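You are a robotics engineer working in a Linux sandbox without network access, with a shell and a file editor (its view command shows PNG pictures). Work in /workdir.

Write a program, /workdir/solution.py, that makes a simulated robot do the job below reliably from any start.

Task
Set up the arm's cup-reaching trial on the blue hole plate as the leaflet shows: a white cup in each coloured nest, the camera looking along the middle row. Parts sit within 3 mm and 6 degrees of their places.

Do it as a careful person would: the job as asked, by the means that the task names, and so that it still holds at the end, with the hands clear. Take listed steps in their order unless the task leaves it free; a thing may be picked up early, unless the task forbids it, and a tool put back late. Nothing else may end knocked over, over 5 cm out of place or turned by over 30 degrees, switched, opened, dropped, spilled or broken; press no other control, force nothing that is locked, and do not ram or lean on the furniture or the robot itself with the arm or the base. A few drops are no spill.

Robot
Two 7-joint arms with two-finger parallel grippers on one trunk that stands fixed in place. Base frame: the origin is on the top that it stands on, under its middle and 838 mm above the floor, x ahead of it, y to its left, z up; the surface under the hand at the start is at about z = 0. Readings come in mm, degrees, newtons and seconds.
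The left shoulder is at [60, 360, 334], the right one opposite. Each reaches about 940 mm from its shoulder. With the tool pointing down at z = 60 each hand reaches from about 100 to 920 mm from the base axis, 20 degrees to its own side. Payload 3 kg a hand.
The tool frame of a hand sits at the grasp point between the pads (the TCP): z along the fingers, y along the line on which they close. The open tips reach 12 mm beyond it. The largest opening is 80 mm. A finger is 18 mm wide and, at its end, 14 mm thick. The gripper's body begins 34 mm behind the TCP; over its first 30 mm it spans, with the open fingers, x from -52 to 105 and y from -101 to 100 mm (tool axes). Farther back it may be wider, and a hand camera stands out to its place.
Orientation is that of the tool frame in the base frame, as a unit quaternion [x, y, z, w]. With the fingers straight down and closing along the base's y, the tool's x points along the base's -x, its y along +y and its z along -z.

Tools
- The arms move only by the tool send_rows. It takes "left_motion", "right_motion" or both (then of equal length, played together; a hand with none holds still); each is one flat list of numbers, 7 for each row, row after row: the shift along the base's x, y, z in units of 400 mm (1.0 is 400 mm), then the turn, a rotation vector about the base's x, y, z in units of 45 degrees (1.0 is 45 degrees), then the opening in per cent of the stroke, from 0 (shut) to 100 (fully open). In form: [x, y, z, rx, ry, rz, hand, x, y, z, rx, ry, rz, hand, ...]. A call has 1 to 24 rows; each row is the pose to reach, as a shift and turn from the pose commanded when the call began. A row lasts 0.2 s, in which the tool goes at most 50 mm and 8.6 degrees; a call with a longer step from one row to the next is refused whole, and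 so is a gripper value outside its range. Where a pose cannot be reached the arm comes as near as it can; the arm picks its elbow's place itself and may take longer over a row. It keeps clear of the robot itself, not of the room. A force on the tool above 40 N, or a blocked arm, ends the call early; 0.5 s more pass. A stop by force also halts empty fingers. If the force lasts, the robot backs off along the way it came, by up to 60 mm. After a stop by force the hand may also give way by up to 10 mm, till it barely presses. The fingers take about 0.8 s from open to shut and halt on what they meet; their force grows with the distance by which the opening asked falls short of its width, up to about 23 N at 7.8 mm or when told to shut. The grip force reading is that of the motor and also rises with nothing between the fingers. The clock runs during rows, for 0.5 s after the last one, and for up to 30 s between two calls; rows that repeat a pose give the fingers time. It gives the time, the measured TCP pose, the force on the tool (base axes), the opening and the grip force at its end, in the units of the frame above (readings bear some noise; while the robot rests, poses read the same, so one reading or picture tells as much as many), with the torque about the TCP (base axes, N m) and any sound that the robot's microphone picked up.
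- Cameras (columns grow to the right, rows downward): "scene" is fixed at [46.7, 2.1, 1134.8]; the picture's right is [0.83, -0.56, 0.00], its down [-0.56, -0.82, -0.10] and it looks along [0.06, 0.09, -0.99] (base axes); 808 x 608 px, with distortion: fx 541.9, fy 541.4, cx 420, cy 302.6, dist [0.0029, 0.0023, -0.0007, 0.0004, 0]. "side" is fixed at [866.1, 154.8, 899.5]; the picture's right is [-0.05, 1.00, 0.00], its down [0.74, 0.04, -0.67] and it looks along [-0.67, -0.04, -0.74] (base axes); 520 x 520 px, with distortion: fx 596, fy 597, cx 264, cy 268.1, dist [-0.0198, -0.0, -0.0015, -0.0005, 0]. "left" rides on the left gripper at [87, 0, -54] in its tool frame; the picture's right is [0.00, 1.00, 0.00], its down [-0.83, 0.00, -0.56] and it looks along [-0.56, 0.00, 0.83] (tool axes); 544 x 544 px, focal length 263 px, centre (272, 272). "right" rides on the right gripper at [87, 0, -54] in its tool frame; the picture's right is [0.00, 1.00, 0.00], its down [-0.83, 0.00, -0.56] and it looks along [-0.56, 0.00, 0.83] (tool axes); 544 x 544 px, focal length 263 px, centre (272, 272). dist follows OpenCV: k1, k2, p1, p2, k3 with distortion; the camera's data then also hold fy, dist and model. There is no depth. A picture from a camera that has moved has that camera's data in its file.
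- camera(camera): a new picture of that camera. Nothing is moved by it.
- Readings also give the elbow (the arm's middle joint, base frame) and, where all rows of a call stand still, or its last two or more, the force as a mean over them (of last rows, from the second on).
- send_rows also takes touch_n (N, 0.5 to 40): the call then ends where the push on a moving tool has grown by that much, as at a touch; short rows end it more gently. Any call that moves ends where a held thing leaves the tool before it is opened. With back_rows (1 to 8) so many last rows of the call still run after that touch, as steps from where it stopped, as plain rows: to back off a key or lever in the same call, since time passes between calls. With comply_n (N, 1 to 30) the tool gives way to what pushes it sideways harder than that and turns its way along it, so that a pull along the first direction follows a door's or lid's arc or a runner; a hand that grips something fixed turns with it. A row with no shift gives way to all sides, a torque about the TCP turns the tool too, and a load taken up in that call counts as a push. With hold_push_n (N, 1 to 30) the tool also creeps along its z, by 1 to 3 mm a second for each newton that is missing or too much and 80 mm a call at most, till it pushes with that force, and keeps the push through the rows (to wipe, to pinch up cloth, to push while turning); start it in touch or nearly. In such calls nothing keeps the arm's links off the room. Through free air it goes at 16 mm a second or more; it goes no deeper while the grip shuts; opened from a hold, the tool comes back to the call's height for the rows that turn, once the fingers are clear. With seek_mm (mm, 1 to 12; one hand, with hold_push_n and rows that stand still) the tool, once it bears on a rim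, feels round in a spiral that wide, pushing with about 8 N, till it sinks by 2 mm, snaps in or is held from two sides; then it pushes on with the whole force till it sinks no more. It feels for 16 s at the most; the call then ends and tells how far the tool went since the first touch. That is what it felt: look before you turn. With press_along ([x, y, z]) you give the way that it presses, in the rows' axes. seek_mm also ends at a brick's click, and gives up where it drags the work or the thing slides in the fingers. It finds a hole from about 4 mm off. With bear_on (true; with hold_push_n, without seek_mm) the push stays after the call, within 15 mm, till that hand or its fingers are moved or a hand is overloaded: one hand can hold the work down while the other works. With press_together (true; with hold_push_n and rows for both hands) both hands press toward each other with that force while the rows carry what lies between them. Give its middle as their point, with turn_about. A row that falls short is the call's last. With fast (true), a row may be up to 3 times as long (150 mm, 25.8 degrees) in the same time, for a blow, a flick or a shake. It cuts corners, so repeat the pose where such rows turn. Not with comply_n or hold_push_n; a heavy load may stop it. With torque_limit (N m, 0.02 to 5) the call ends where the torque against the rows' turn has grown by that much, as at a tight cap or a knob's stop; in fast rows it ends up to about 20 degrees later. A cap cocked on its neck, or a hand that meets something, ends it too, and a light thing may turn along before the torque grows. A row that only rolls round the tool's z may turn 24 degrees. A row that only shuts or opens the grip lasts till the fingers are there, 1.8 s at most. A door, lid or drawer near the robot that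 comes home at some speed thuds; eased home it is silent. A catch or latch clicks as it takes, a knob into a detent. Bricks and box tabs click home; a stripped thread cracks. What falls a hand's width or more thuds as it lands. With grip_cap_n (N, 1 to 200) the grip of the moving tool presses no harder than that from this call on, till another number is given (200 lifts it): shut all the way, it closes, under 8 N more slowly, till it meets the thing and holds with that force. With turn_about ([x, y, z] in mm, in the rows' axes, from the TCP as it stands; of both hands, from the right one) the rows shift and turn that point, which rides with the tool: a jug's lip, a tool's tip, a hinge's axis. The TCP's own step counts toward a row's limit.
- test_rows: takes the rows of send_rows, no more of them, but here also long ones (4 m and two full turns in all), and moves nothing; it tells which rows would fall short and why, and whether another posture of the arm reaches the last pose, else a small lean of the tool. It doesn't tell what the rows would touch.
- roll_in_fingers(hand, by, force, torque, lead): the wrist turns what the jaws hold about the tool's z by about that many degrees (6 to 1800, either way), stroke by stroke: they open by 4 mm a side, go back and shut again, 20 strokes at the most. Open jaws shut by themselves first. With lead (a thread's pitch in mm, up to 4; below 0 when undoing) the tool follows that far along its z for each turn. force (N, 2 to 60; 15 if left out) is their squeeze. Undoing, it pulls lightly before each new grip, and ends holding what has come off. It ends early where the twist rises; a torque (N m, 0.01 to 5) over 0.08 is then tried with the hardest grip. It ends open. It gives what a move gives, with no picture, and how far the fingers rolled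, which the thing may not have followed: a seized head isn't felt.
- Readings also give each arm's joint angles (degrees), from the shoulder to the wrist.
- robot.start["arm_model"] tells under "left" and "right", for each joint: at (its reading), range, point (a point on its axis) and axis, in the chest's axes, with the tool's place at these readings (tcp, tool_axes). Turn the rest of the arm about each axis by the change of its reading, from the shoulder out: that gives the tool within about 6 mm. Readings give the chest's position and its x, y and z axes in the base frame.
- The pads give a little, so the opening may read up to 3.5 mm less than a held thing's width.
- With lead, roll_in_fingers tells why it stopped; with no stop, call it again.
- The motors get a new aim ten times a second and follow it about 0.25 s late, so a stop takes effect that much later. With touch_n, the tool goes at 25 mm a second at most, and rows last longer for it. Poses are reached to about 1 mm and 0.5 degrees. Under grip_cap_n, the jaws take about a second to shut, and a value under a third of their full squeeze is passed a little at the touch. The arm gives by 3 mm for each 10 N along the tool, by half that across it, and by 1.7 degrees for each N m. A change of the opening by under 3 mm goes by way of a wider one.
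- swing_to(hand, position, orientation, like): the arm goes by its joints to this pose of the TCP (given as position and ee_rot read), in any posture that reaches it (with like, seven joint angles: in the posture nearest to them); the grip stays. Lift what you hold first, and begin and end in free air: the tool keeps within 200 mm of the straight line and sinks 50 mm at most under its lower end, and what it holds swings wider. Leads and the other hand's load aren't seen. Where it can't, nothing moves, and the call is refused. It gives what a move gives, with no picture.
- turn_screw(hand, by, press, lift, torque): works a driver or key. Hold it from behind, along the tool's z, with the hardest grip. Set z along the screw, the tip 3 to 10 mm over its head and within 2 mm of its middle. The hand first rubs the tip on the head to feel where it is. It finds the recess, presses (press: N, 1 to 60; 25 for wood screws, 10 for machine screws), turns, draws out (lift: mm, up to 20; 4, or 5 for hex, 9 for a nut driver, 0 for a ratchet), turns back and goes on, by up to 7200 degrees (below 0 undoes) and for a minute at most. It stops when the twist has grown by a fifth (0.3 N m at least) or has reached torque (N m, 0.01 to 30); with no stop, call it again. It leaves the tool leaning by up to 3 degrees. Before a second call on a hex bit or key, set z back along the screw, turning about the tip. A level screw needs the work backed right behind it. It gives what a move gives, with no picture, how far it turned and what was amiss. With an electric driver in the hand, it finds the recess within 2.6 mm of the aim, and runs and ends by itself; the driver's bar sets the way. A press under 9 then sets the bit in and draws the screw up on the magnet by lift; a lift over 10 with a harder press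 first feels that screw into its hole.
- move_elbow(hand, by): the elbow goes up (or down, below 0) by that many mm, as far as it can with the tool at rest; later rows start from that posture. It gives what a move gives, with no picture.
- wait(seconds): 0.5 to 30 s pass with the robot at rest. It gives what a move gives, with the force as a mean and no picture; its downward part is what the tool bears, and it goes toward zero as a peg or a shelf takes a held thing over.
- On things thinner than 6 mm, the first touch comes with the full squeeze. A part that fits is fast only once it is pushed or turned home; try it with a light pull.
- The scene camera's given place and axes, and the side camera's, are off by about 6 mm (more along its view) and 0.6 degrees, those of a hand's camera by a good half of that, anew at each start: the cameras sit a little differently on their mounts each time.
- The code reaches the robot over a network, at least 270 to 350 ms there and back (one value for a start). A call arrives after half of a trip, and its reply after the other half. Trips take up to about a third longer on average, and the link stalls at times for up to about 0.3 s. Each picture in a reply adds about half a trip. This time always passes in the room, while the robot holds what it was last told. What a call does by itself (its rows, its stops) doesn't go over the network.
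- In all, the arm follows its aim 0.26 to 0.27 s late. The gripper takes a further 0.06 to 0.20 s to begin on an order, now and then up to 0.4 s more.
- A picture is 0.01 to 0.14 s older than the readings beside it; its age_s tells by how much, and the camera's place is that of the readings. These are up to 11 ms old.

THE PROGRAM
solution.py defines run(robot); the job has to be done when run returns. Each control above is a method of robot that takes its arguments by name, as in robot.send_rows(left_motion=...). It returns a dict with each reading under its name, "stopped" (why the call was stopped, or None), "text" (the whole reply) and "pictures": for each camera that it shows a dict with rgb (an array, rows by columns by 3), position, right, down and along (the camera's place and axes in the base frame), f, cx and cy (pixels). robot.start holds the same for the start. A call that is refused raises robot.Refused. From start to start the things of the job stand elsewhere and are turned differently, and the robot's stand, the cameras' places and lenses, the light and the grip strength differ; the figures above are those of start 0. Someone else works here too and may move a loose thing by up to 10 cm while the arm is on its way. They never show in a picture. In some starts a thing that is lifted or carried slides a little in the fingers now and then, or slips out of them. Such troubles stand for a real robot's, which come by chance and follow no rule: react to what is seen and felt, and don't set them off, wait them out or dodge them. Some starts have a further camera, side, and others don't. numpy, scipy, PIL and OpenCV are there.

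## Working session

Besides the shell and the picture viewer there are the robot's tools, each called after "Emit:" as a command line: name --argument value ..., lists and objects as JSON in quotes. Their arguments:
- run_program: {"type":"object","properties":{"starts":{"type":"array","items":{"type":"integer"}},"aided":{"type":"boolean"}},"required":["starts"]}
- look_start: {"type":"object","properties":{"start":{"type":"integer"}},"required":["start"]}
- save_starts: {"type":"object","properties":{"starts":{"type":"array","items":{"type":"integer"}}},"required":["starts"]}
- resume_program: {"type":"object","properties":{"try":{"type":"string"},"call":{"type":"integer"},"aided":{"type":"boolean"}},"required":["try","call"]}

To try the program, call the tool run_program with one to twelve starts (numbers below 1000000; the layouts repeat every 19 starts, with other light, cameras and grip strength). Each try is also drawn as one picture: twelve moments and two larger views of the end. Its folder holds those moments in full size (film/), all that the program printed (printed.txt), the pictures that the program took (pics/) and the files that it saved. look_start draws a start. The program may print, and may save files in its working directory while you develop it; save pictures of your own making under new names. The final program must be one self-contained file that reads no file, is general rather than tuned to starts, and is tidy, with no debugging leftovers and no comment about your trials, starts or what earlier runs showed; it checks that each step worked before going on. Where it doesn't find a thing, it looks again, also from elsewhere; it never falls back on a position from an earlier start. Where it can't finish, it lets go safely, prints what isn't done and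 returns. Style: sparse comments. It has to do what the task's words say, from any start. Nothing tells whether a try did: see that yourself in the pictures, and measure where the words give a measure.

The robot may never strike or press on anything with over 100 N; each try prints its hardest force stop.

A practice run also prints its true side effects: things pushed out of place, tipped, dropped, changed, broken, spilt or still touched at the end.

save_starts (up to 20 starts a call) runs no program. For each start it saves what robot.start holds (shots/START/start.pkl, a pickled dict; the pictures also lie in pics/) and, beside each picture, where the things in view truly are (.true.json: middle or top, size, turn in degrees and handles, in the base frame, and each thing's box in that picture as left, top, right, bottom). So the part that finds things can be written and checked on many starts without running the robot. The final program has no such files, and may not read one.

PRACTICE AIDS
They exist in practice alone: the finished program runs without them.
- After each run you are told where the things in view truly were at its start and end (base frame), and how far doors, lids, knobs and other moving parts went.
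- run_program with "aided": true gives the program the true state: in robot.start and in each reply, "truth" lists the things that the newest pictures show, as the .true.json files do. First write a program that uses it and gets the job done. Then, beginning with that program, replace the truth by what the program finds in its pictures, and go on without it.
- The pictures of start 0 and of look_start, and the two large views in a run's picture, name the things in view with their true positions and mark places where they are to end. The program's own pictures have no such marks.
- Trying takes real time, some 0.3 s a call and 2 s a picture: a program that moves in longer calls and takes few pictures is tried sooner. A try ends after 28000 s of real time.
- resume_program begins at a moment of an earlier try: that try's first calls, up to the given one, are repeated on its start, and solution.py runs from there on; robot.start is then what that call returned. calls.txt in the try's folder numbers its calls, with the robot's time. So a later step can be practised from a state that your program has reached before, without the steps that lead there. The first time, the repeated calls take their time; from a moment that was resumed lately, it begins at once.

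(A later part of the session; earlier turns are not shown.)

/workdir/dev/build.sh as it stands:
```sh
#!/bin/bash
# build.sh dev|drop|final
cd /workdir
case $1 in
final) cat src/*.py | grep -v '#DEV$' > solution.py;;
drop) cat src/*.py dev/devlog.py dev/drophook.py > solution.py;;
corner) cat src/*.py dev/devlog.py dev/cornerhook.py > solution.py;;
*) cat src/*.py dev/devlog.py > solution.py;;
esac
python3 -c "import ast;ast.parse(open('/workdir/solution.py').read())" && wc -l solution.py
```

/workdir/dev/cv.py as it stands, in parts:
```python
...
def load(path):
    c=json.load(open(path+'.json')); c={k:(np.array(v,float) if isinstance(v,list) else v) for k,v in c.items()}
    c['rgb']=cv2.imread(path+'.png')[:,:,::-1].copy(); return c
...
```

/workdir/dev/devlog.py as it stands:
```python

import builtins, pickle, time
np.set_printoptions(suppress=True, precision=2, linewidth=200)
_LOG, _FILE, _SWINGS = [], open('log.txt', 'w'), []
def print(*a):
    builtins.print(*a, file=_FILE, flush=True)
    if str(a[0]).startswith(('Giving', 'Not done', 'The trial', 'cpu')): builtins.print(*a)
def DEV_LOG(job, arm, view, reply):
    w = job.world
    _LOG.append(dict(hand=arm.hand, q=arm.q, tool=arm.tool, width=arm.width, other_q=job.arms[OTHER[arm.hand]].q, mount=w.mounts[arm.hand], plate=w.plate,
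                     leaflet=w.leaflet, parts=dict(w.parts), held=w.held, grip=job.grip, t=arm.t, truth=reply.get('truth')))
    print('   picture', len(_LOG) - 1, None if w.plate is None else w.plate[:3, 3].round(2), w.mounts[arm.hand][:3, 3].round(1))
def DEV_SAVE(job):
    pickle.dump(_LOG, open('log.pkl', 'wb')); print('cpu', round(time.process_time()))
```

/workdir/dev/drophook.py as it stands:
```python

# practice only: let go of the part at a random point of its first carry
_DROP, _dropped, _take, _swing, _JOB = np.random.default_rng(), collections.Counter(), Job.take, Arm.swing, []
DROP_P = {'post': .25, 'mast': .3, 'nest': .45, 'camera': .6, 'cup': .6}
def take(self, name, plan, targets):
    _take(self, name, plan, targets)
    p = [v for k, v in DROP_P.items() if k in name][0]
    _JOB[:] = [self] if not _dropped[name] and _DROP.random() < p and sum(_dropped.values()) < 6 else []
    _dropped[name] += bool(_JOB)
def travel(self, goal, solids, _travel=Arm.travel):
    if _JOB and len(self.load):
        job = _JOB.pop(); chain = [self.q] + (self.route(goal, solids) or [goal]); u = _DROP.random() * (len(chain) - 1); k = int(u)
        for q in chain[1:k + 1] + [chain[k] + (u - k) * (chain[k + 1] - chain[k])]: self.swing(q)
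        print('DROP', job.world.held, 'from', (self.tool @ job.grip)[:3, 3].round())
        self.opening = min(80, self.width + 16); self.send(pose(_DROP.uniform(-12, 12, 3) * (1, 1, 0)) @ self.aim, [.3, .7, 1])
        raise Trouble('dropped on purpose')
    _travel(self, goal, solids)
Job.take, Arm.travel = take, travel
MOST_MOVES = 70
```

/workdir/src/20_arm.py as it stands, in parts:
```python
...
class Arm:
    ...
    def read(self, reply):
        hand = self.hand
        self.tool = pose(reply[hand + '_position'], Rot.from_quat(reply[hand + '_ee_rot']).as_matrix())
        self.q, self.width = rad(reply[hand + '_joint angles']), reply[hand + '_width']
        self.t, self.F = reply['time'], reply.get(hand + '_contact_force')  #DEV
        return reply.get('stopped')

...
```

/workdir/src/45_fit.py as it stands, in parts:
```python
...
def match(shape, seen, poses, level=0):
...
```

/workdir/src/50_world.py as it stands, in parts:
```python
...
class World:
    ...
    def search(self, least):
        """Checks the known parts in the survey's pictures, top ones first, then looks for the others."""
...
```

```bash
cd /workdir
dev/build.sh final; cp -r src /tmp/src_034; grep -n 'MOVE camera' runs/034_start1004/log.txt; awk '/MOVE camera/{p=1} p' runs/034_start1004/log.txt | grep -v 'picture\|again\|swing' | cut -c1-220 | head -90
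```

```text
1881 solution.py
248:MOVE camera left 15.3 to [ 375. -328.   24.] 1 hold [-4. -3. 22.] 130.0 open 59.6
MOVE camera left 15.3 to [ 375. -328.   24.] 1 hold [-4. -3. 22.] 130.0 open 59.6
  401s left rows  at [243.4 250.8  82.7] off [0.1 0.  0.6] 0.2 w 60.1 F [-1.4, -0.6, -0.7] 
   track camera 0.5 [0.5 0.4 0. ] <--
  406s left rows touch at [230.7 294.5  27.8] off [-0.6  0.8 -0.1] 0.1 w 60.1 F [0.2, 0.4, -0.5] 
  408s left rows grip_ at [230.5 294.4  27.7] off [-0.8  0.7 -0.2] 0.2 w 44.5 F [0.9, -0.8, 0.1] 
  410s left rows  at [230.2 292.2  88.3] off [-1.1 -1.5  0.4] 0.1 w 0.0 F [-0.9, -0.5, -0.6] 
the camera did not come up
  412s left rows grip_ at [230.2 292.2  88.2] off [-1.1 -1.5  0.3] 0.1 w 60.3 F [0.3, -0.9, -0.2] 
  413s left rows  at [229.6 292.  133.3] off [-0.6 -0.2  0.1] 0.3 w 60.3 F [-0.1, 0.1, 0.1] 
  419s left rows  at [355.2  90.  302.2] off [0.2 0.  0.2] 0.3 w 80.0 F [-0.7, 0.5, -0.3] 
found camera 0.65 [160.6 288.1  22.8] 93.0
MOVE cup 3 right 2.9 to [ 130. -156.    0.] 120 hold [ 0.  0. 41.] 20.0 open 66
  469s right rows  at [ 95.5 188.  107.2] off [ 0.  -0.1  0.1] 0.2 w 65.8 F [-1.0, 0.0, -0.2] 
   track cup 3 0.6 [1.3 0.9 0. ] <--
   track camera 0.51 [-0.  -1.9  0. ] 
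  474s right rows touch at [ 83.9 209.6  41.3] off [-0.8 -0.2 -0. ] 0.2 w 65.8 F [-0.3, 0.1, 0.2] 
  476s right rows grip_ at [ 84.  209.5  41.4] off [-0.7 -0.3  0.1] 0.2 w 51.8 F [-0.1, -0.4, 0.8] 
  478s right rows  at [ 84.9 207.8 101.5] off [ 0.2 -2.   0.2] 0.2 w 51.8 F [0.4, 0.2, -0.2] 
   in hand 0.52 0.49 [0. 0. 0.] [0. 0. 0.]
  486s right rows touch at [445.2 173.8  46.1] off [ 0.3 -0.9  0.7] 0.2 w 51.8 F [0.4, 0.8, -0.4] 
  486s right rows touch at [445.1 175.3  45.7] off [ 0.6 -0.3  1. ] 0.2 w 51.8 F [-0.2, 0.5, -0.7] 
  490s right rows hold_ press at [445.1 175.7  41.2] off [ 0.6  0.1 -3.5] 0.3 w 51.8 F [0.0, -1.1, 4.9] 
   lowered [ 0.2  1.  -0.2]
  491s right rows grip_ at [445.1 175.6  41.2] off [ 0.  -0.1  0. ] 0.1 w 79.7 F [0.2, 0.2, 0.5] 
  493s right rows  at [433.6 152.8 105.8] off [ 0.4 -1.6 -1. ] 0.1 w 79.7 F [-0.4, -0.8, -0.4] 
   track cup 3 0.56 [0.4 0.2 0. ] <--
   track cup 1 0.45 [ 0.8 -0.2  0. ] 
PUSH camera right [215. 320.  27.] [-32. -18.   0.] 30.0
  520s right rows  at [433.7 152.8 106.1] off [ 0.5 -1.6 -0.7] 0.0 w 0.0 F [-0.1, -0.2, 1.0] 
   track camera 0.45 [2.  0.9 0. ] <--
  528s right rows touch at [216.2 321.4  27.8] off [-0.8 -0.2  0.8] 0.3 w 0.0 F [0.7, 0.0, -0.3] 
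  530s right rows touch at [185.1 302.6  26.7] off [ 0.2 -0.5 -0.3] 0.2 w 0.0 F [0.3, -0.1, -0.3] 
  532s right rows  at [188.4 304.1  87.8] off [-0.2 -0.5  1.1] 0.1 w 0.0 F [0.5, 0.8, 1.1] 
  538s right rows  at [ 355.2 -135.3  301.5] off [ 0.2 -0.3 -0.5] 0.2 w 79.7 F [0.9, -0.4, 0.1] 
Giving up: I find no way to grasp the camera.
Not done: camera, cup, cup, cup
cpu 211
```

View /workdir/runs/034_start1004/film.png

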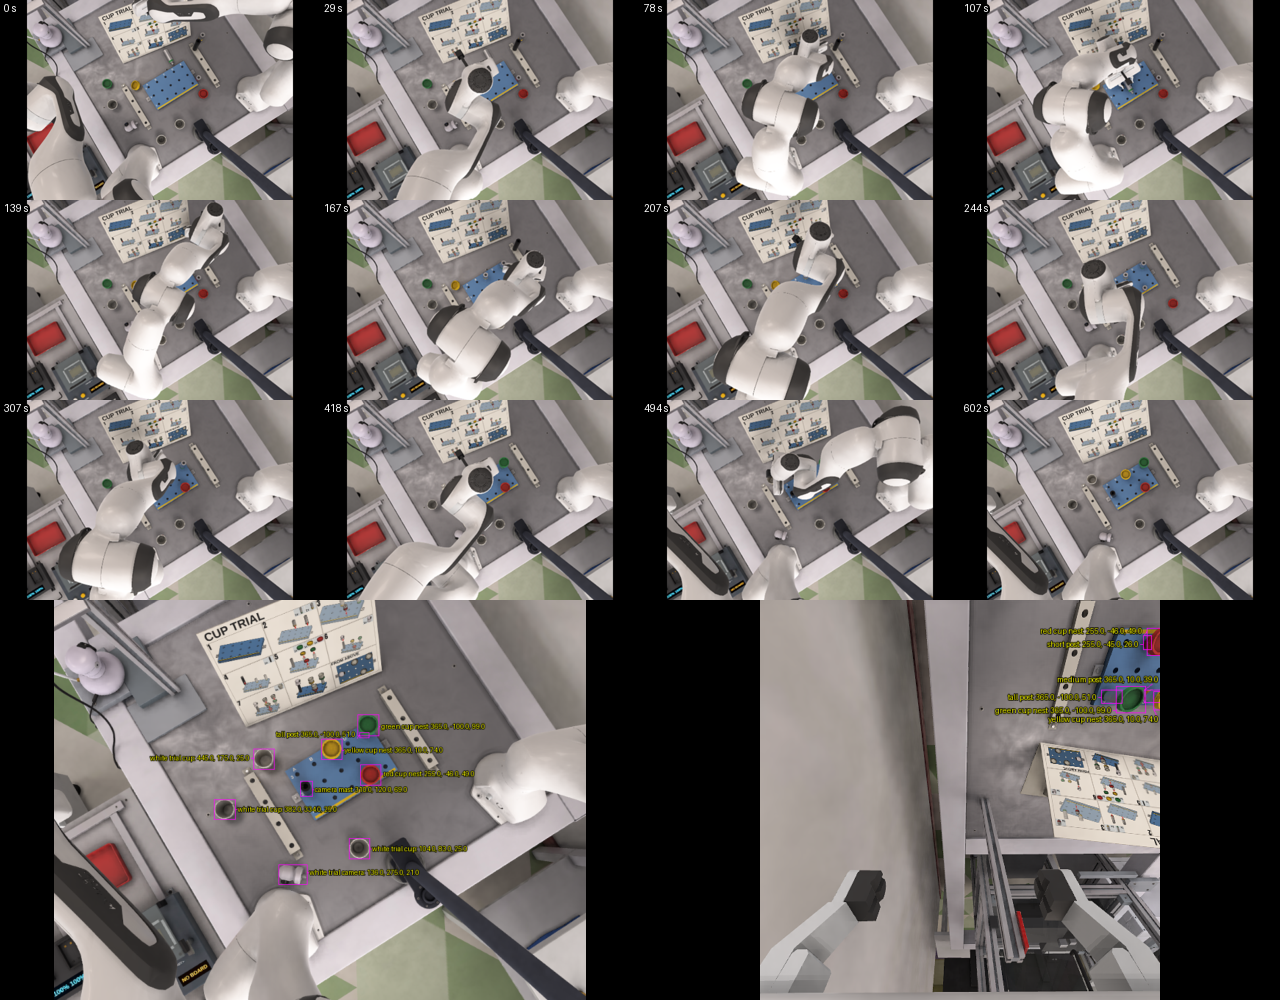

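```bash
cd /workdir; for d in runs/0*; do n=${d##*start}; if [ $((n%19)) -eq 16 ] && [ -f $d/log.txt ]; then echo "== $d"; awk '/MOVE green nest/{p=1} p' $d/log.txt | grep -v '^ \|again\|^cpu' | cut -c1-130 | head -12; fi; done; echo; awk '/MOVE short post/{p=1} p' runs/034_start1011/log.txt | grep -v 'again\|swing' | cut -c1-180 | head -14; python3 - <<'E'
import pickle
L=pickle.load(open('/workdir/runs/034_start1011/log.pkl','rb'))
for k in range(8,26):
    print(k,round(L[k]['t']),[(t['centre'],t['tilt']) for t in L[k]['truth'] if t['name']=='short post'],end='; ')
E
```

```text
== runs/015_start16
MOVE green nest left 1.5 to [ 365. -100.   84.] 24 hold [ 0.  0. 22.] 10.0 open 66
MOVE camera right 8.1 to [ 333. -375.   24.] 1 hold [-5. -4. 20.] 110.0 open 59.6
MOVE camera right 6.3 to [310. 120. 119.] 24 hold [ 0.  0. 19.] 70.0 open 59.6
not where expected: camera
found camera 0.53 [310.2 120.3 157.5] 0.0
found mast 0.32 [310.5 119.9  83.3] 180.0
Giving up: I find no way to grasp the mast.
Not done: mast, camera, cup, cup, cup
== runs/018_start111
MOVE green nest left 1.5 to [ 365. -100.   84.] 24 hold [ 0.  0. 22.] 10.0 open 66
MOVE camera right 8.9 to [ 348. -375.   24.] 1 hold [-5. -4. 20.] 110.0 open 59.6
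MOVE camera right 6.2 to [310. 120. 119.] 24 hold [-6. -1. 22.] 60.0 open 59.6
MOVE camera right 1.7 to [310. 120. 119.] 1 hold [ 0.  0. 56.] 0.0 open 54.4
MOVE cup 2 right 1.2 to [255. -45.  54.] 24 hold [ 0.  0. 37.] 10.0 open 66
not where expected: cup 2
found cup 2 0.6 [153.4  -0.7  25. ] 0.0
MOVE cup 2 left 1.1 to [255. -45.  54.] 24 hold [ 0.  0. 37.] 10.0 open 66
MOVE cup 1 left 1.1 to [365.  10.  79.] 24 hold [ 0.  0. 37.] 10.0 open 66
MOVE cup 3 right 3.4 to [ 365. -100.  104.] 24 hold [ 0.  0. 37.] 20.0 open 66
The trial is set up.
== runs/026_start206
MOVE green nest left 1.6 to [ 365. -100.   84.] 24 hold [ 0.  0. 22.] 10.0 open 66
MOVE camera right 8.2 to [ 348. -375.   24.] 1 hold [-5. -4. 20.] 110.0 open 59.6
MOVE camera right 6.7 to [311. 120. 119.] 24 hold [-5. -4. 25.] 70.0 open 59.6
MOVE camera left 5.8 to [311. 120. 119.] 24 hold [-3. -2. 24.] 70.0 open 59.6
MOVE camera right 2.1 to [311. 120. 119.] 1 hold [ 0.  0. 56.] 0.0 open 54.4
MOVE cup 1 right 1.3 to [255. -45.  54.] 24 hold [ 0.  0. 37.] 10.0 open 66
MOVE cup 2 right 1.4 to [365.  10.  79.] 24 hold [ 0.  0. 37.] 0.0 open 66
MOVE cup 3 right 2.6 to [ 365. -100.  104.] 24 hold [ 0.  0. 37.] 20.0 open 66
The trial is set up.
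== runs/027_start225
MOVE green nest left 1.5 to [ 365. -100.   84.] 24 hold [ 0.  0. 22.] 10.0 open 66
MOVE camera right 8.2 to [ 348. -375.   24.] 1 hold [-5. -4. 20.] 110.0 open 59.6
the camera did not come up
found camera 0.66 [253.4 291.1  23.8] 92.0
MOVE camera right 9.5 to [310. 120. 119.] 1 hold [-4.  1. 23.] 80.0 open 59.6
MOVE camera right 5.4 to [310. 120. 119.] 24 hold [-3.  1. 24.] 60.0 open 59.6
MOVE camera left 1.6 to [310. 120. 119.] 1 hold [ 0.  0. 56.] 0.0 open 54.4
MOVE cup 2 right 2.0 to [255. -45.  54.] 24 hold [ 0.  0. 37.] 10.0 open 66
MOVE cup 1 right 1.5 to [365.  10.  79.] 24 hold [ 0.  0. 37.] 0.0 open 66
MOVE cup 3 right 1.8 to [ 365. -100.  104.] 24 hold [ 0.  0. 37.] 20.0 open 66
The trial is set up.
== runs/028_start244
MOVE green nest left 1.5 to [ 365. -100.   84.] 24 hold [ 0.  0. 22.] 10.0 open 66
MOVE camera right 9.7 to [ 348. -375.   24.] 1 hold [-5. -4. 19.] 120.0 open 59.6
MOVE camera right 5.7 to [310. 120. 119.] 24 hold [ 0.  0. 22.] 70.0 open 59.6
MOVE camera right 1.6 to [310. 120. 119.] 1 hold [ 0.  0. 56.] 0.0 open 54.4
MOVE cup 2 right 1.3 to [255. -45.  54.] 24 hold [ 0.  0. 37.] 10.0 open 66
MOVE cup 1 right 1.3 to [365.  10.  79.] 24 hold [ 0.  0. 37.] 0.0 open 66
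MOVE cup 3 right 3.5 to [ 365. -100.  104.] 24 hold [ 0.  0. 37.] 30.0 open 66
The trial is set up.
== runs/034_start1004
MOVE green nest left 1.5 to [ 365. -100.   84.] 24 hold [ 0.  0. 22.] 10.0 open 66
MOVE camera left 15.3 to [ 375. -328.   24.] 1 hold [-4. -3. 22.] 130.0 open 59.6
the camera did not come up
found camera 0.65 [160.6 288.1  22.8] 93.0
MOVE cup 3 right 2.9 to [ 130. -156.    0.] 120 hold [ 0.  0. 41.] 20.0 open 66
PUSH camera right [215. 320.  27.] [-32. -18.   0.] 30.0
Giving up: I find no way to grasp the camera.
Not done: camera, cup, cup, cup

MOVE short post left 1.2 to [255. -45.   4.] 24 hold [ 0.  0. 34.] 0.0 open 40
  144s left rows  at [439.6 -54.4 104.8] off [-0.2 -0.   0.3] 0.3 w 39.9 F [0.0, 0.4, 0.1] 
   picture 15 [309.92   9.94   0.  ] [ 2.1 -2.6  3.3]
   track tall post 0.55 [0.4 0.9 0. ] 
   track medium post 0.38 [0.4 0.4 0. ] 
   track short post 0.62 [0.  0.8 0. ] <--
  149s left rows touch at [439.  -52.7  34.9] off [-0.8  0.9  0.4] 0.3 w 39.9 F [0.3, 0.6, 0.0] 
  150s left rows grip_ at [439.  -52.7  35.1] off [-0.8  0.9  0.6] 0.3 w 0.0 F [-0.1, 0.1, 0.9] 
  152s left rows  at [439.1 -52.6  35. ] off [-0.7  1.   0.5] 0.3 w 40.0 F [-0.1, -0.3, 0.4] 
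  153s left rows  at [440.6 -53.  105.1] off [0.8 0.6 0.6] 0.3 w 40.0 F [-0.3, -0.3, -0.9] 
the fingers did not close on the short post as they should
  154s left rows grip_ at [440.9 -52.9 105.9] off [1.1 0.7 1.4] 0.3 w 40.0 F [-0.6, -0.1, 0.2] 
  156s left rows  at [441.7 -52.4 210.8] off [ 0.8  0.5 -0.1] 0.0 w 40.0 F [-0.9, -0.7, 0.3] 
  162s left rows  at [354.5  89.7 301.7] off [-0.5 -0.3 -0.3] 0.4 w 80.1 F [0.4, 1.1, 0.1] 
8 40 [([440.0, -54.0, 22.0], 0)]; 9 75 [([440.0, -54.0, 22.0], 0)]; 10 88 [([440.0, -54.0, 22.0], 0)]; 11 102 [([440.0, -54.0, 22.0], 0)]; 12 113 [([440.0, -54.0, 22.0], 0)]; 13 124 [([440.0, -54.0, 22.0], 0)]; 14 139 [([440.0, -54.0, 22.0], 0)]; 15 144 [([440.0, -54.0, 22.0], 0)]; 16 162 [([419.0, 9.0, 13.0], 90)]; 17 166 [([419.0, 9.0, 13.0], 90)]; 18 168 [([419.0, 9.0, 13.0], 90)]; 19 171 [([419.0, 9.0, 13.0], 90)]; 20 176 [([419.0, 9.0, 13.0], 90)]; 21 183 [([419.0, 9.0, 13.0], 90)]; 22 186 [([419.0, 9.0, 13.0], 90)]; 23 189 [([419.0, 9.0, 13.0], 90)]; 24 193 [([419.0, 9.0, 13.0], 90)]; 25 215 [([419.0, 9.0, 13.0], 90)]; 
```

```bash
cd /workdir; python3 - <<'E'
import glob,re,os,collections
import numpy as np
rows=[]
for f in sorted(glob.glob('runs/0*/log.txt')):
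    L=open(f).read().split('\n')
    for i,l in enumerate(L):
        m=re.match(r'MOVE (.*) (left|right) ([\d.]+) to \[(.*?)\] (\d+) hold \[(.*?)\] ([\d.]+) open ([\d.]+)',l)
        if not m: continue
        out='ok'; z=None
        for x in L[i+1:]:
            if x.startswith(('MOVE','PUSH')): break
            g=re.search(r'grip_ at \[(.*?)\]',x)
            if g and z is None: z=float(g.group(1).split()[2])
            if x.startswith('DROP'): out='DROP'; break
            if 'did not come up' in x or 'slipped' in x or 'stopped on its way' in x: out='slip'; break
            if 'did not close' in x: out='noclose'; break
            if 'met something' in x: out='met'; break
            if 'not where' in x: out='gone' if z is None else 'gone after'; break
        h=np.array(m.group(6).split(),float)
        rows.append((f.split('/')[1],m.group(1),float(m.group(3)),round(np.hypot(*h[:2])),h[2],float(m.group(7)),z,out))
for r in rows:
    if r[1]=='camera' and r[6] is not None and (r[6]<45 or r[7]!='ok' and r[7]!='DROP'): print(*r)
c=collections.defaultdict(collections.Counter)
for r in rows:
    kind=r[1].split()[0] if 'cup' in r[1] else r[1].split()[-1]
    c[kind,r[3]>1][r[7]]+=1
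for k in sorted(c): print(k,dict(c[k]))
E
```

```text
015_start16 camera 8.1 6 20.0 110.0 29.2 ok
015_start16 camera 6.3 0 19.0 70.0 23.3 gone after
015_start7 camera 5.6 6 26.0 60.0 30.9 ok
015_start9 camera 4.1 0 52.0 40.0 37.3 ok
016_start11 camera 7.0 0 22.0 80.0 23.5 ok
016_start8 camera 5.6 4 24.0 70.0 25.8 ok
017_start13 camera 6.0 7 27.0 80.0 30.3 ok
017_start13 camera 4.8 7 25.0 70.0 30.0 ok
017_start13 camera 3.8 7 24.0 80.0 30.6 ok
017_start13 camera 5.7 6 26.0 60.0 29.1 ok
017_start15 camera 7.5 4 23.0 80.0 26.4 ok
017_start17 camera 2.7 4 23.0 80.0 26.4 slip
017_start17 camera 8.3 6 26.0 60.0 29.0 DROP
018_start109 camera 6.7 3 58.0 60.0 25.2 ok
018_start110 camera 7.5 4 23.0 80.0 26.6 ok
018_start111 camera 8.9 6 20.0 110.0 28.6 ok
018_start111 camera 6.2 6 22.0 60.0 28.9 ok
018_start112 camera 7.4 4 23.0 80.0 25.0 ok
020_start18 camera 11.1 6 21.0 100.0 30.5 ok
020_start18 camera 4.9 0 22.0 80.0 24.1 ok
021_start17 camera 6.5 4 23.0 80.0 27.4 ok
024_start142 camera 3.4 2 51.0 30.0 39.5 ok
024_start144 camera 7.0 0 22.0 80.0 24.6 ok
024_start145 camera 2.9 0 56.0 20.0 60.0 slip
024_start145 camera 10.8 7 20.0 110.0 27.9 ok
024_start145 camera 6.1 3 24.0 60.0 26.4 slip
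024_start145 camera 5.3 4 24.0 60.0 28.3 ok
025_start159 camera 5.2 3 24.0 60.0 27.6 ok
025_start161 camera 3.4 0 52.0 40.0 39.8 ok
025_start163 camera 5.8 3 24.0 60.0 26.6 ok
025_start163 camera 2.6 0 56.0 10.0 175.7 slip
025_start163 camera 6.2 3 21.0 60.0 25.4 ok
026_start198 camera 5.6 4 24.0 70.0 25.9 ok
026_start205 camera 7.5 4 23.0 80.0 26.3 ok
026_start206 camera 8.2 6 20.0 110.0 29.2 ok
026_start206 camera 6.7 6 25.0 70.0 28.9 ok
026_start206 camera 5.8 4 24.0 70.0 28.0 ok
026_start207 camera 8.0 4 23.0 80.0 26.5 ok
027_start225 camera 8.2 6 20.0 110.0 30.2 slip
027_start225 camera 9.5 4 23.0 80.0 27.5 ok
027_start225 camera 5.4 3 24.0 60.0 26.5 ok
028_start238 camera 7.7 7 19.0 90.0 30.2 ok
028_start238 camera 6.9 6 26.0 60.0 29.5 ok
028_start243 camera 7.5 4 23.0 80.0 27.2 ok
028_start244 camera 9.7 6 19.0 120.0 29.4 ok
028_start244 camera 5.7 0 22.0 70.0 22.6 ok
029_start251 camera 7.1 4 23.0 80.0 27.7 ok
029_start254 camera 5.2 3 24.0 60.0 29.2 DROP
029_start254 camera 5.6 4 24.0 60.0 31.0 ok
029_start265 camera 7.0 4 24.0 60.0 27.4 ok
030_start267 camera 7.8 6 26.0 60.0 28.9 ok
030_start277 camera 5.5 4 24.0 60.0 26.5 ok
034_start1004 camera 15.3 5 22.0 130.0 27.7 slip
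('camera', False) {'gone after': 1, 'ok': 77, 'DROP': 8, 'slip': 2, 'gone': 2}
('camera', True) {'ok': 48, 'slip': 4, 'DROP': 2}
('cup', False) {'ok': 214, 'gone': 4, 'met': 1, 'DROP': 13, 'noclose': 1, 'slip': 1}
('cup', True) {'ok': 10}
('mast', False) {'ok': 73, 'slip': 3, 'gone after': 2, 'DROP': 2, 'gone': 1}
('mast', True) {'ok': 7}
('nest', False) {'ok': 179, 'slip': 11, 'DROP': 15, 'met': 2, 'gone': 4, 'noclose': 2}
('nest', True) {'ok': 84, 'DROP': 3}
('post', False) {'ok': 204, 'gone': 3, 'slip': 3, 'DROP': 6, 'noclose': 1}
('post', True) {'ok': 88, 'gone after': 6, 'slip': 3, 'DROP': 4}
```

```bash
cd /workdir; cat dev/selfcol.py | head -50; grep -n 'test_rows' -B25 -A12 runs/007_start*/solution.py | tail -70; head -c 1500 runs/007_start*/printed.txt
```

```text
import sys,pickle,re; sys.path.insert(0,'src')
exec(open('src/10_geo.py').read())
np.set_printoptions(suppress=True,precision=0,linewidth=200)
L=pickle.load(open('runs/007_start0/log.pkl','rb'))
def clear(h,q):
    F=frames(h,q); c=arm_centres(F); hb=hand_balls(80); hc=carry(F[7],hb[:,:3])
    body=TRUNK+pedestal(h)
    dh=(distance(TRUNK,hc,300)-hb[:,3]).min(-1); dp=(distance(pedestal(h),hc,300)-hb[:,3]).min(-1)
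    da=(distance(TRUNK,c[...,5:,:],300)-ARM_RADII[5:]).min(-1); dap=(distance(pedestal(h),c[...,12:,:],300)-ARM_RADII[12:]).min(-1)
    up=c[...,:7,:]
    du=(np.linalg.norm(hc[...,:,None,:]-up[...,None,:,:],axis=-1)-hb[:,3,None]-ARM_RADII[:7]).min((-1,-2))
    dw=(np.linalg.norm(c[...,16:,None,:]-up[...,None,:,:],axis=-1)-ARM_RADII[16:,None]-ARM_RADII[:7]).min((-1,-2))
    hf=(np.linalg.norm(hc[...,:-4,None,:]-c[...,None,12:17,:],axis=-1)-hb[:-4,3,None]-ARM_RADII[12:17]).min((-1,-2))
    return np.stack([dh,dp,da,dap,du,dw,hf],-1)
ok=[]
for h,q,T0,T1,txt in L:
    path=blend(T0,T1,np.arange(1,25)/24); Q=follow(h,rad(np.array([q])),path)[0]
    m=re.search(r'\(row (\d+): ([^;]*);',txt)
    n=int(m.group(1))-1 if m else 24
    C=clear(h,Q); lim=np.degrees(limit_room(Q))
    if n>0: ok.append(np.r_[C[:n].min(0),lim[:n].min()])
    if m: print(h,n,m.group(2)[:32].ljust(33),'before',C[n-1],lim[n-1].round(),'at',C[n],lim[n].round(), np.degrees(Q[n]) if 'body' in m.group(2) else '')
ok=np.array(ok); print(np.sort(ok,0)[:12])
print('BODY')
for h,q,T0,T1,txt in L:
    path=blend(T0,T1,np.arange(1,25)/24); Q=follow(h,rad(np.array([q])),path)[0]
    m=re.search(r'\(row (\d+): ([^;]*);',txt)
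    if not m or 'body' not in m.group(2): continue
    n=int(m.group(1))-1
    lim=np.degrees(limit_room(Q))
    if lim[:n+1].min()>0:
        C=clear(h,Q); F=frames(h,Q[n]); hb=hand_balls(80); hc=carry(F[7],hb[:,:3])
        dt=distance(TRUNK,hc,300)-hb[:,3]; dp=distance(pedestal(h),hc,300)-hb[:,3]
        k=np.argmin(dt) if dt.min()<dp.min()-30 else np.argmin(dp)
        print('X',h,C[n-1],C[n],'ball',hb[k],'at',hc[k], 'palm only',dt[48:].min().round(),dp[48:].min().round())
249-    np.set_printoptions(suppress=True, precision=1, linewidth=170)
250-    rng = np.random.default_rng(0)
251-    s.go('right', [600, -75, 400]); s.go('right', [400, -200, 350], ori(0))
252-    h = 'right'; noise = []
253-    for rep in range(3):
254-      for step, n, still in ((60, 3, 0), (2, 1, 0), (.7, 1, 0), (60, 8, 3), (2, 4, 0), (20, 10, 0), (5, 2, 2), (20, 4, 0), (.1, 6, 0)):
255-        d = np.array([0, 0, step*(1 if s.cmd[h][0][2] < 350 else -1)])
256-        rows = []
257-        for i in list(range(1, n+1))+[n]*still: rows += list(d*i/n/400)+[0, 0, 0, 100]
258-        s.r = robot.send_rows(right_motion=[float(x) for x in rows]); s.cmd[h] = (s.cmd[h][0]+d, s.cmd[h][1])
259-        noise.append(((step, n, still), np.array(s.r['right_position'])-s.cmd[h][0]))
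260-    for k in range(9): print(noise[k][0], noise[k][1], noise[k+9][1], noise[k+18][1])
261-    def swing(h, T):
262-        Q = postures(h, T); q = Q[np.argmin(np.abs(Q[:, [0, 2, 4]]).sum(1)-3*limit_room(Q))]
263-        s.r = robot.swing_to(hand=h, position=T[:3, 3].tolist(), orientation=Rot.from_matrix(T[:3, :3]).as_quat().tolist(), like=np.degrees(q).tolist())
264-    for h, T0 in (('right', pose((400, -150, 260), pointing_down(0))), ('right', pose((250, -50, 260), pointing_down(1.57))), ('right', pose((440, -360, 200), pointing_down(0, -.5))), ('left', pose((200, 50, 260), pointing_down(-1.57)))):
265-        if h == 'left': swing('right', pose((450, -400, 400), pointing_down(0)))
266-        swing(h, T0)
267-        for k in range(36):
268-            if k % 3 == 0: p = np.array([rng.uniform(-40, 100), rng.uniform(-100, 100), rng.uniform(20, 100)]); R = pointing_down(rng.uniform(-3, 3), rng.uniform(-.3, .3))
269-            else:
270-                a = rng.uniform(-.3, 1.6)*-SIDE[h]; p = shoulder(h)*(1, 1, 0)+np.array([np.cos(a), np.sin(a), 0])*rng.uniform(80, 200)+[0, 0, rng.uniform(20, 80)]
271-                t = rng.uniform(0, .9); R = turn(2, a)@turn(1, t)@pointing_down(rng.uniform(-3, 3))
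272-            d, rv = gap(T0, pose(p, R)); rows = []
273-            for i in range(1, 25): rows += list(d*i/24/400)+list(np.degrees(rv)*i/24/45)+[100]
274:            r = robot.test_rows(**{h+'_motion': [float(x) for x in rows]})
275-            log.append((h, s.r[h+'_joint angles'], T0, pose(p, R), r['text']))
276-    pickle.dump(log, open('log.pkl', 'wb'))
(60, 3, 0) [ 0.7 -0.5  0.1] [-1.2 -0.7  0.5] [-0.5 -0.2  0.4]
(2, 1, 0) [ 0.7 -0.5  0.5] [-1.2 -0.8  0.3] [-0.5 -0.3 -0.1]
(0.7, 1, 0) [-0.2  0.2 -0.2] [-1.3 -1.   0.5] [-1.2  0.4  0. ]
(60, 8, 3) [ 0.4 -0.2 -0.6] [0.4 0.6 0.3] [ 0.1  0.5 -0.6]
(2, 4, 0) [0.1 1.  0.1] [-0.1 -0.3 -1.1] [1.  0.1 0.4]
(20, 10, 0) [0.4 0.1 0.6] [ 0.  -0.7 -0.7] [0.7 0.3 0.2]
(5, 2, 2) [-0.8  0.5  0.1] [ 0.2 -0.5 -0.2] [0.8 0.6 0.3]
(20, 4, 0) [-1.   0.8 -0.3] [ 0.7  0.4 -0.4] [ 0.9 -0.4  0.1]
(0.1, 6, 0) [-1.   0.7 -0.4] [ 0.8  0.3 -0.2] [ 0.9 -0.4  0. ]
```

```bash
cd /workdir; ls; wc -l solution.py src/*.py; ls runs | tail -8; cat dev/build.sh
```

```text
data
dev
pics
runs
shots
solution.py
src
start0
  1881 solution.py
   214 src/10_geo.py
   183 src/20_arm.py
   161 src/30_parts.py
   151 src/40_vision.py
   165 src/45_fit.py
   280 src/50_world.py
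   256 src/60_plan.py
   492 src/70_job.py
  3783 total
032_start1010
032_start1011
033_start1011
034_start1004
034_start1011
034_start290
034_start291
x016_start12
#!/bin/bash
# build.sh dev|drop|final
cd /workdir
case $1 in
final) cat src/*.py | grep -v '#DEV$' > solution.py;;
drop) cat src/*.py dev/devlog.py dev/drophook.py > solution.py;;
corner) cat src/*.py dev/devlog.py dev/cornerhook.py > solution.py;;
*) cat src/*.py dev/devlog.py > solution.py;;
esac
python3 -c "import ast;ast.parse(open('/workdir/solution.py').read())" && wc -l solution.py
```

```bash
cd /workdir; cat src/20_arm.py; cat dev/selfcol.py | head -80; ls runs/007_start0; cat runs/007_start0/solution.py | head -80
```

```text
# ---------------------------------------------------------------- moving an arm

TRANSIT_MARGIN, ARMS_APART = 18., 21.
NO_LOAD = np.zeros((0, 4))
PEDESTALS = pedestal('left') + pedestal('right')


class Trouble(Exception):
    """A move did not go as planned; the caller looks again and tries anew."""


class Refusal(Trouble):
    """A move was turned down or had no clear way; nothing was touched."""


def nearest(centres, radii, others, other_radii):
    spans = np.linalg.norm(centres[..., :, None, :] - others[..., None, :, :], axis=-1)
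    return (spans - radii[:, None] - other_radii).min((-1, -2))


def ball_room(solids, tools, balls, within=100.):
    return (distance(solids, carry(tools, balls[:, :3]), within) - balls[:, 3]).min(-1)


def arm_room(hand, q, solids):
    """Above zero where the arm keeps its margins to the room, to the robot's body and to its joints' ends."""
    links = frames(hand, q)
    centres, palm = arm_centres(hand, links), carry(links[7], PALM[:, :3])
    return np.min([
        (distance(solids, centres[..., FREE_ARM, :]) - ARM_RADII[FREE_ARM]).min(-1) - 10,
        (distance(pedestal(hand), centres[..., FOREARM, :]) - ARM_RADII[FOREARM]).min(-1) - 35,
        ball_room(PEDESTALS, links[7], PALM) - 45,
        ball_room(TRUNK, links[7], PALM) - 10,
        nearest(palm, PALM[:, 3], centres[..., UPPER_ARM, :], ARM_RADII[UPPER_ARM]) - 50,
        nearest(centres[..., WRIST, :], ARM_RADII[WRIST], centres[..., UPPER_ARM, :], ARM_RADII[UPPER_ARM]) - 22,
        10 * (np.degrees(limit_room(q)) - 2)], 0)


def arm_solids(hand, q, margin=0.):
    links = frames(hand, q)
    solids = ([ball(r, c) for r, c in zip(ARM_RADII, arm_centres(hand, links))] + pedestal(hand)
              + [box((-52, -101, -160), (30, 101, -34), links[7]), box((30, -20, -100), (115, 20, -45), links[7]),
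                 box((-10, -65, -34), (10, 65, 12), links[7])])
    return [(T, half + margin) for T, half in solids]


def awkwardness(q):
    cramped = np.clip(1 - np.minimum(q - LOW, HIGH - q) / rad([25, 15, 25, 8, 25, 15, 25]), 0, None)
    return 6 * (cramped ** 2).sum(-1) + .4 * (q[..., [2, 4]] ** 2).sum(-1)


def swing_time(a, b):
    return np.abs(a - b).max(-1) / rad(45) + .2 * np.abs(a - b).sum(-1)


def joint_line(a, b):
    return np.linspace(a, b, 6 + int(np.abs(a - b).sum() / rad(4)))


class Arm:
    def __init__(self, robot, hand):
        self.robot, self.hand = robot, hand
        self.read(robot.start)
        self.aim, self.opening = self.tool, self.width
        self.load, self.refused = NO_LOAD, []
        self.rng = np.random.default_rng(0)

    def read(self, reply):
        hand = self.hand
        self.tool = pose(reply[hand + '_position'], Rot.from_quat(reply[hand + '_ee_rot']).as_matrix())
        self.q, self.width = rad(reply[hand + '_joint angles']), reply[hand + '_width']
        self.t, self.F = reply['time'], reply.get(hand + '_contact_force')  #DEV
        return reply.get('stopped')

    def call(self, control, aim, **arguments):
        try:
            stopped = self.read(control(**arguments))
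        except self.robot.Refused as refusal:
            print('REFUSED', np.degrees(self.q).round(), np.round(arguments.get('like', 0)), refusal)  #DEV
            raise Refusal(f'the {self.hand} arm refused a move: {refusal}')
        arrived = not stopped and apart(self.tool, aim) < 7
        self.aim = aim if arrived else self.tool
        print(f"  {self.t:.0f}s {self.hand} {'swing' if 'like' in arguments else 'rows'} {' '.join(k[:5] for k in arguments if 'motion' not in k and k not in ('hand', 'position', 'orientation', 'like'))} at {self.tool[:3, 3].round(1)} off {gap(aim, self.tool)[0].round(1)} {np.degrees(np.linalg.norm(gap(aim, self.tool)[1])):.1f} w {self.width} F {self.F} {stopped and stopped[:60] or ''}")  #DEV
        return arrived

    def send(self, T, shares, **options):
        shift, twist = gap(self.aim, T)
        rows = np.c_[np.outer(shares, shift / 400), np.outer(shares, twist / rad(45)),
                     np.full(len(shares), np.clip(self.opening / .8, 0, 100))]
        return self.call(self.robot.send_rows, T, **{self.hand + '_motion': rows.ravel().tolist()}, **options)

    def slide(self, T, step=22., **options):
        """Moves the tool straight to T and tells whether it got there."""
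        shift, twist = gap(self.aim, T)
        count = int(np.clip(np.ceil(max(np.linalg.norm(shift) / step, np.linalg.norm(twist) / rad(5))), 1, 24))
        share = np.arange(1, count + 1) / count
        return self.send(T, share if 'touch_n' in options else share ** 2 * (3 - 2 * share), **options)

    def settle(self, T, within):
        """Takes out what is left of the aiming error, in small steps."""
        for _ in range(3):
            shift = gap(self.tool, T)[0]
            if np.linalg.norm(shift) < within or not self.send(pose(shift) @ self.aim, [1], touch_n=4):
                break

    def stay(self, rows, **options):
        return self.send(self.aim, np.ones(rows), **options)

    def set_fingers(self, opening, **options):
        self.opening = opening
        self.stay(1, **options)

    def swing(self, goal):
        """Goes along the joint line, in pieces that keep near the straight way."""
        start = self.q
        line = joint_line(start, goal)
        tools = frames(self.hand, line)[7]
        way = tools[:, :3, 3]
        astray = np.linalg.norm(way - np.linspace(way[0], way[-1], len(way)), axis=1).max()
        if astray > 150 or way[:, 2].min() < min(way[0, 2], way[-1, 2]) - 30:
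            self.swing((start + goal) / 2)
            return self.swing(goal)
        T = tools[-1]
        if not self.call(self.robot.swing_to, T, hand=self.hand, position=T[:3, 3].tolist(),
                         orientation=Rot.from_matrix(T[:3, :3]).as_quat().tolist(), like=np.degrees(goal).tolist()):
            raise Trouble(f'the {self.hand} arm was stopped on its way')
        if np.abs(self.q - goal).max() > rad(25):
            raise Trouble(f'the {self.hand} arm took another posture')

    def via_postures(self, goal):
        ends = [self.q, goal]
        lifts = [raised(frames(self.hand, q)[7], np.arange(25., 301, 25)) for q in ends]
        vias = [follow(self.hand, q[None], lift)[0, [0, 1, 3, 6, 11]] for q, lift in zip(ends, lifts)]
        mixes = self.rng.uniform(-.1, 1.1, (70, 1)) + self.rng.normal(0, .2, (70, 7))
        high = [np.vstack([q, via])[limit_room(np.vstack([q, via])) > 0][-1] for q, via in zip(ends, vias)]
        spread = high[0] + mixes * (high[1] - high[0]) + self.rng.normal(0, .2, (70, 7))
        return np.vstack(vias + [(vias[0] + vias[1]) / 2, spread])

    def route(self, goal, solids):
        """The quickest chain of clear joint lines to the goal posture; empty if there is none."""
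        balls = np.vstack([hand_balls(max(self.width, self.opening)), self.load])
        vias = self.via_postures(goal)
        nodes = np.vstack([self.q, goal, vias[arm_room(self.hand, vias, solids) > 0]])
        tools = frames(self.hand, nodes)[7]
        rooms, bends = ball_room(solids, tools, balls), np.minimum(arm_room(self.hand, nodes, solids), 0)

        def clear(i, j):
            if any(np.abs(nodes[[i, j]] - ends).max() < .25 for ends in self.refused):
                return False
            line = joint_line(nodes[i], nodes[j])
            way = frames(self.hand, line)[7]
            need = [rooms[k] - 1 + .1 * np.linalg.norm(way[:, :3, 3] - tools[k, :3, 3], axis=1) for k in (0, 1)]
            return ((ball_room(solids, way, balls) > np.minimum(np.minimum(*need), TRANSIT_MARGIN)).all()
                    and arm_room(self.hand, line, solids).min() > min(bends[i], bends[j]) - 3)

        reached, queue = {}, [(0., 0., 0, 0)]
        while queue and 1 not in reached:
            _, cost, i, parent = heapq.heappop(queue)
            if i in reached or (i and not clear(parent, i)):
                continue
            reached[i] = reached.get(parent, []) + [nodes[i]]
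            for j in range(1, len(nodes)):
                if j not in reached and (j == 1 or rooms[j] > min(rooms[:2].min(), TRANSIT_MARGIN)):
                    total = cost + 1.5 + swing_time(nodes[i], nodes[j]) + apart(tools[i], tools[j]) / 200
                    heapq.heappush(queue, (total + swing_time(nodes[j], goal), total, j, i))
        return reached.get(1, [])[1:]

    def travel(self, goal, solids):
        for _ in range(5):
            for q in self.route(goal, solids):
                try:
                    self.swing(q)
                except Refusal:
                    self.refused.append((self.q, q))
                    break
                if np.array_equal(q, goal):
                    return
        raise Refusal(f'no clear way for the {self.hand} arm')

    def best_posture(self, T, solids):
        Q = postures(self.hand, T)
        Q = Q[arm_room(self.hand, Q, solids) > 0] if len(Q) else Q
        return Q[np.argmin(awkwardness(Q) + swing_time(Q, self.q))] if len(Q) else None
import sys,pickle,re; sys.path.insert(0,'src')
exec(open('src/10_geo.py').read())
np.set_printoptions(suppress=True,precision=0,linewidth=200)
L=pickle.load(open('runs/007_start0/log.pkl','rb'))
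def clear(h,q):
    F=frames(h,q); c=arm_centres(F); hb=hand_balls(80); hc=carry(F[7],hb[:,:3])
    body=TRUNK+pedestal(h)
    dh=(distance(TRUNK,hc,300)-hb[:,3]).min(-1); dp=(distance(pedestal(h),hc,300)-hb[:,3]).min(-1)
    da=(distance(TRUNK,c[...,5:,:],300)-ARM_RADII[5:]).min(-1); dap=(distance(pedestal(h),c[...,12:,:],300)-ARM_RADII[12:]).min(-1)
    up=c[...,:7,:]
    du=(np.linalg.norm(hc[...,:,None,:]-up[...,None,:,:],axis=-1)-hb[:,3,None]-ARM_RADII[:7]).min((-1,-2))
    dw=(np.linalg.norm(c[...,16:,None,:]-up[...,None,:,:],axis=-1)-ARM_RADII[16:,None]-ARM_RADII[:7]).min((-1,-2))
    hf=(np.linalg.norm(hc[...,:-4,None,:]-c[...,None,12:17,:],axis=-1)-hb[:-4,3,None]-ARM_RADII[12:17]).min((-1,-2))
    return np.stack([dh,dp,da,dap,du,dw,hf],-1)
ok=[]
for h,q,T0,T1,txt in L:
    path=blend(T0,T1,np.arange(1,25)/24); Q=follow(h,rad(np.array([q])),path)[0]
    m=re.search(r'\(row (\d+): ([^;]*);',txt)
    n=int(m.group(1))-1 if m else 24
    C=clear(h,Q); lim=np.degrees(limit_room(Q))
    if n>0: ok.append(np.r_[C[:n].min(0),lim[:n].min()])
    if m: print(h,n,m.group(2)[:32].ljust(33),'before',C[n-1],lim[n-1].round(),'at',C[n],lim[n].round(), np.degrees(Q[n]) if 'body' in m.group(2) else '')
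ok=np.array(ok); print(np.sort(ok,0)[:12])
print('BODY')
for h,q,T0,T1,txt in L:
    path=blend(T0,T1,np.arange(1,25)/24); Q=follow(h,rad(np.array([q])),path)[0]
    m=re.search(r'\(row (\d+): ([^;]*);',txt)
    if not m or 'body' not in m.group(2): continue
    n=int(m.group(1))-1
    lim=np.degrees(limit_room(Q))
    if lim[:n+1].min()>0:
        C=clear(h,Q); F=frames(h,Q[n]); hb=hand_balls(80); hc=carry(F[7],hb[:,:3])
        dt=distance(TRUNK,hc,300)-hb[:,3]; dp=distance(pedestal(h),hc,300)-hb[:,3]
        k=np.argmin(dt) if dt.min()<dp.min()-30 else np.argmin(dp)
        print('X',h,C[n-1],C[n],'ball',hb[k],'at',hc[k], 'palm only',dt[48:].min().round(),dp[48:].min().round())
calls.txt
film.png
log.pkl
printed.txt
solution.py
"""Builds the cup-reaching trial on the hole plate, step by step as the leaflet shows. Units: mm, radians."""
import itertools

import cv2
import numpy as np
from scipy.optimize import least_squares
from scipy.spatial.transform import Rotation as Rot

rad = np.radians
UP = np.array([0., 0., 1.])


def unit(v):
    return v / (np.linalg.norm(v, axis=-1, keepdims=True) + 1e-12)


def turn(axis, angle):
    angle = np.asarray(angle, float)
    R = np.zeros(angle.shape + (3, 3))
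    i, j = (axis + 1) % 3, (axis + 2) % 3
    R[..., axis, axis] = 1
    R[..., i, i] = R[..., j, j] = np.cos(angle)
    R[..., j, i] = np.sin(angle)
    R[..., i, j] = -np.sin(angle)
    return R


def pose(p=(0, 0, 0), R=np.eye(3)):
    p = np.asarray(p, float)
    T = np.zeros(np.broadcast_shapes(p.shape[:-1], R.shape[:-2]) + (4, 4))
    T[..., :3, :3], T[..., :3, 3], T[..., 3, 3] = R, p, 1
    return T


def spin(axis, angle):
    return pose(R=turn(axis, angle))


def carry(T, points):
    return points @ np.swapaxes(T[..., :3, :3], -1, -2) + T[..., None, :3, 3]


def spot(T, point):
    return T[..., :3, :3] @ np.asarray(point, float) + T[..., :3, 3]


def raised(T, height):
    return pose(np.multiply.outer(height, UP)) @ T


def backed(T, distance):
    return T @ pose(np.multiply.outer(distance, -UP))


def gap(A, B):
    return B[:3, 3] - A[:3, 3], Rot.from_matrix(B[:3, :3] @ A[:3, :3].T).as_rotvec()


def blend(A, B, shares):
    shift, twist = gap(A, B)
    return pose(A[:3, 3] + np.outer(shares, shift), Rot.from_rotvec(np.outer(shares, twist)).as_matrix() @ A[:3, :3])


def tilt(T):
    return np.arccos(np.clip(T[..., 2, 2], -1, 1))


def pointing_down(yaw, pitch=0.):
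    return turn(2, yaw) @ turn(1, np.pi - np.asarray(pitch))


def box(low, high, T=np.eye(4)):
    return T @ pose(np.add(low, high) / 2), np.subtract(high, low) / 2


def rod(radius, z0, z1, T=np.eye(4)):
    return T @ pose((0, 0, (z0 + z1) / 2)), np.array([radius, (z1 - z0) / 2])


def distance(solids, points, within=90.):
```

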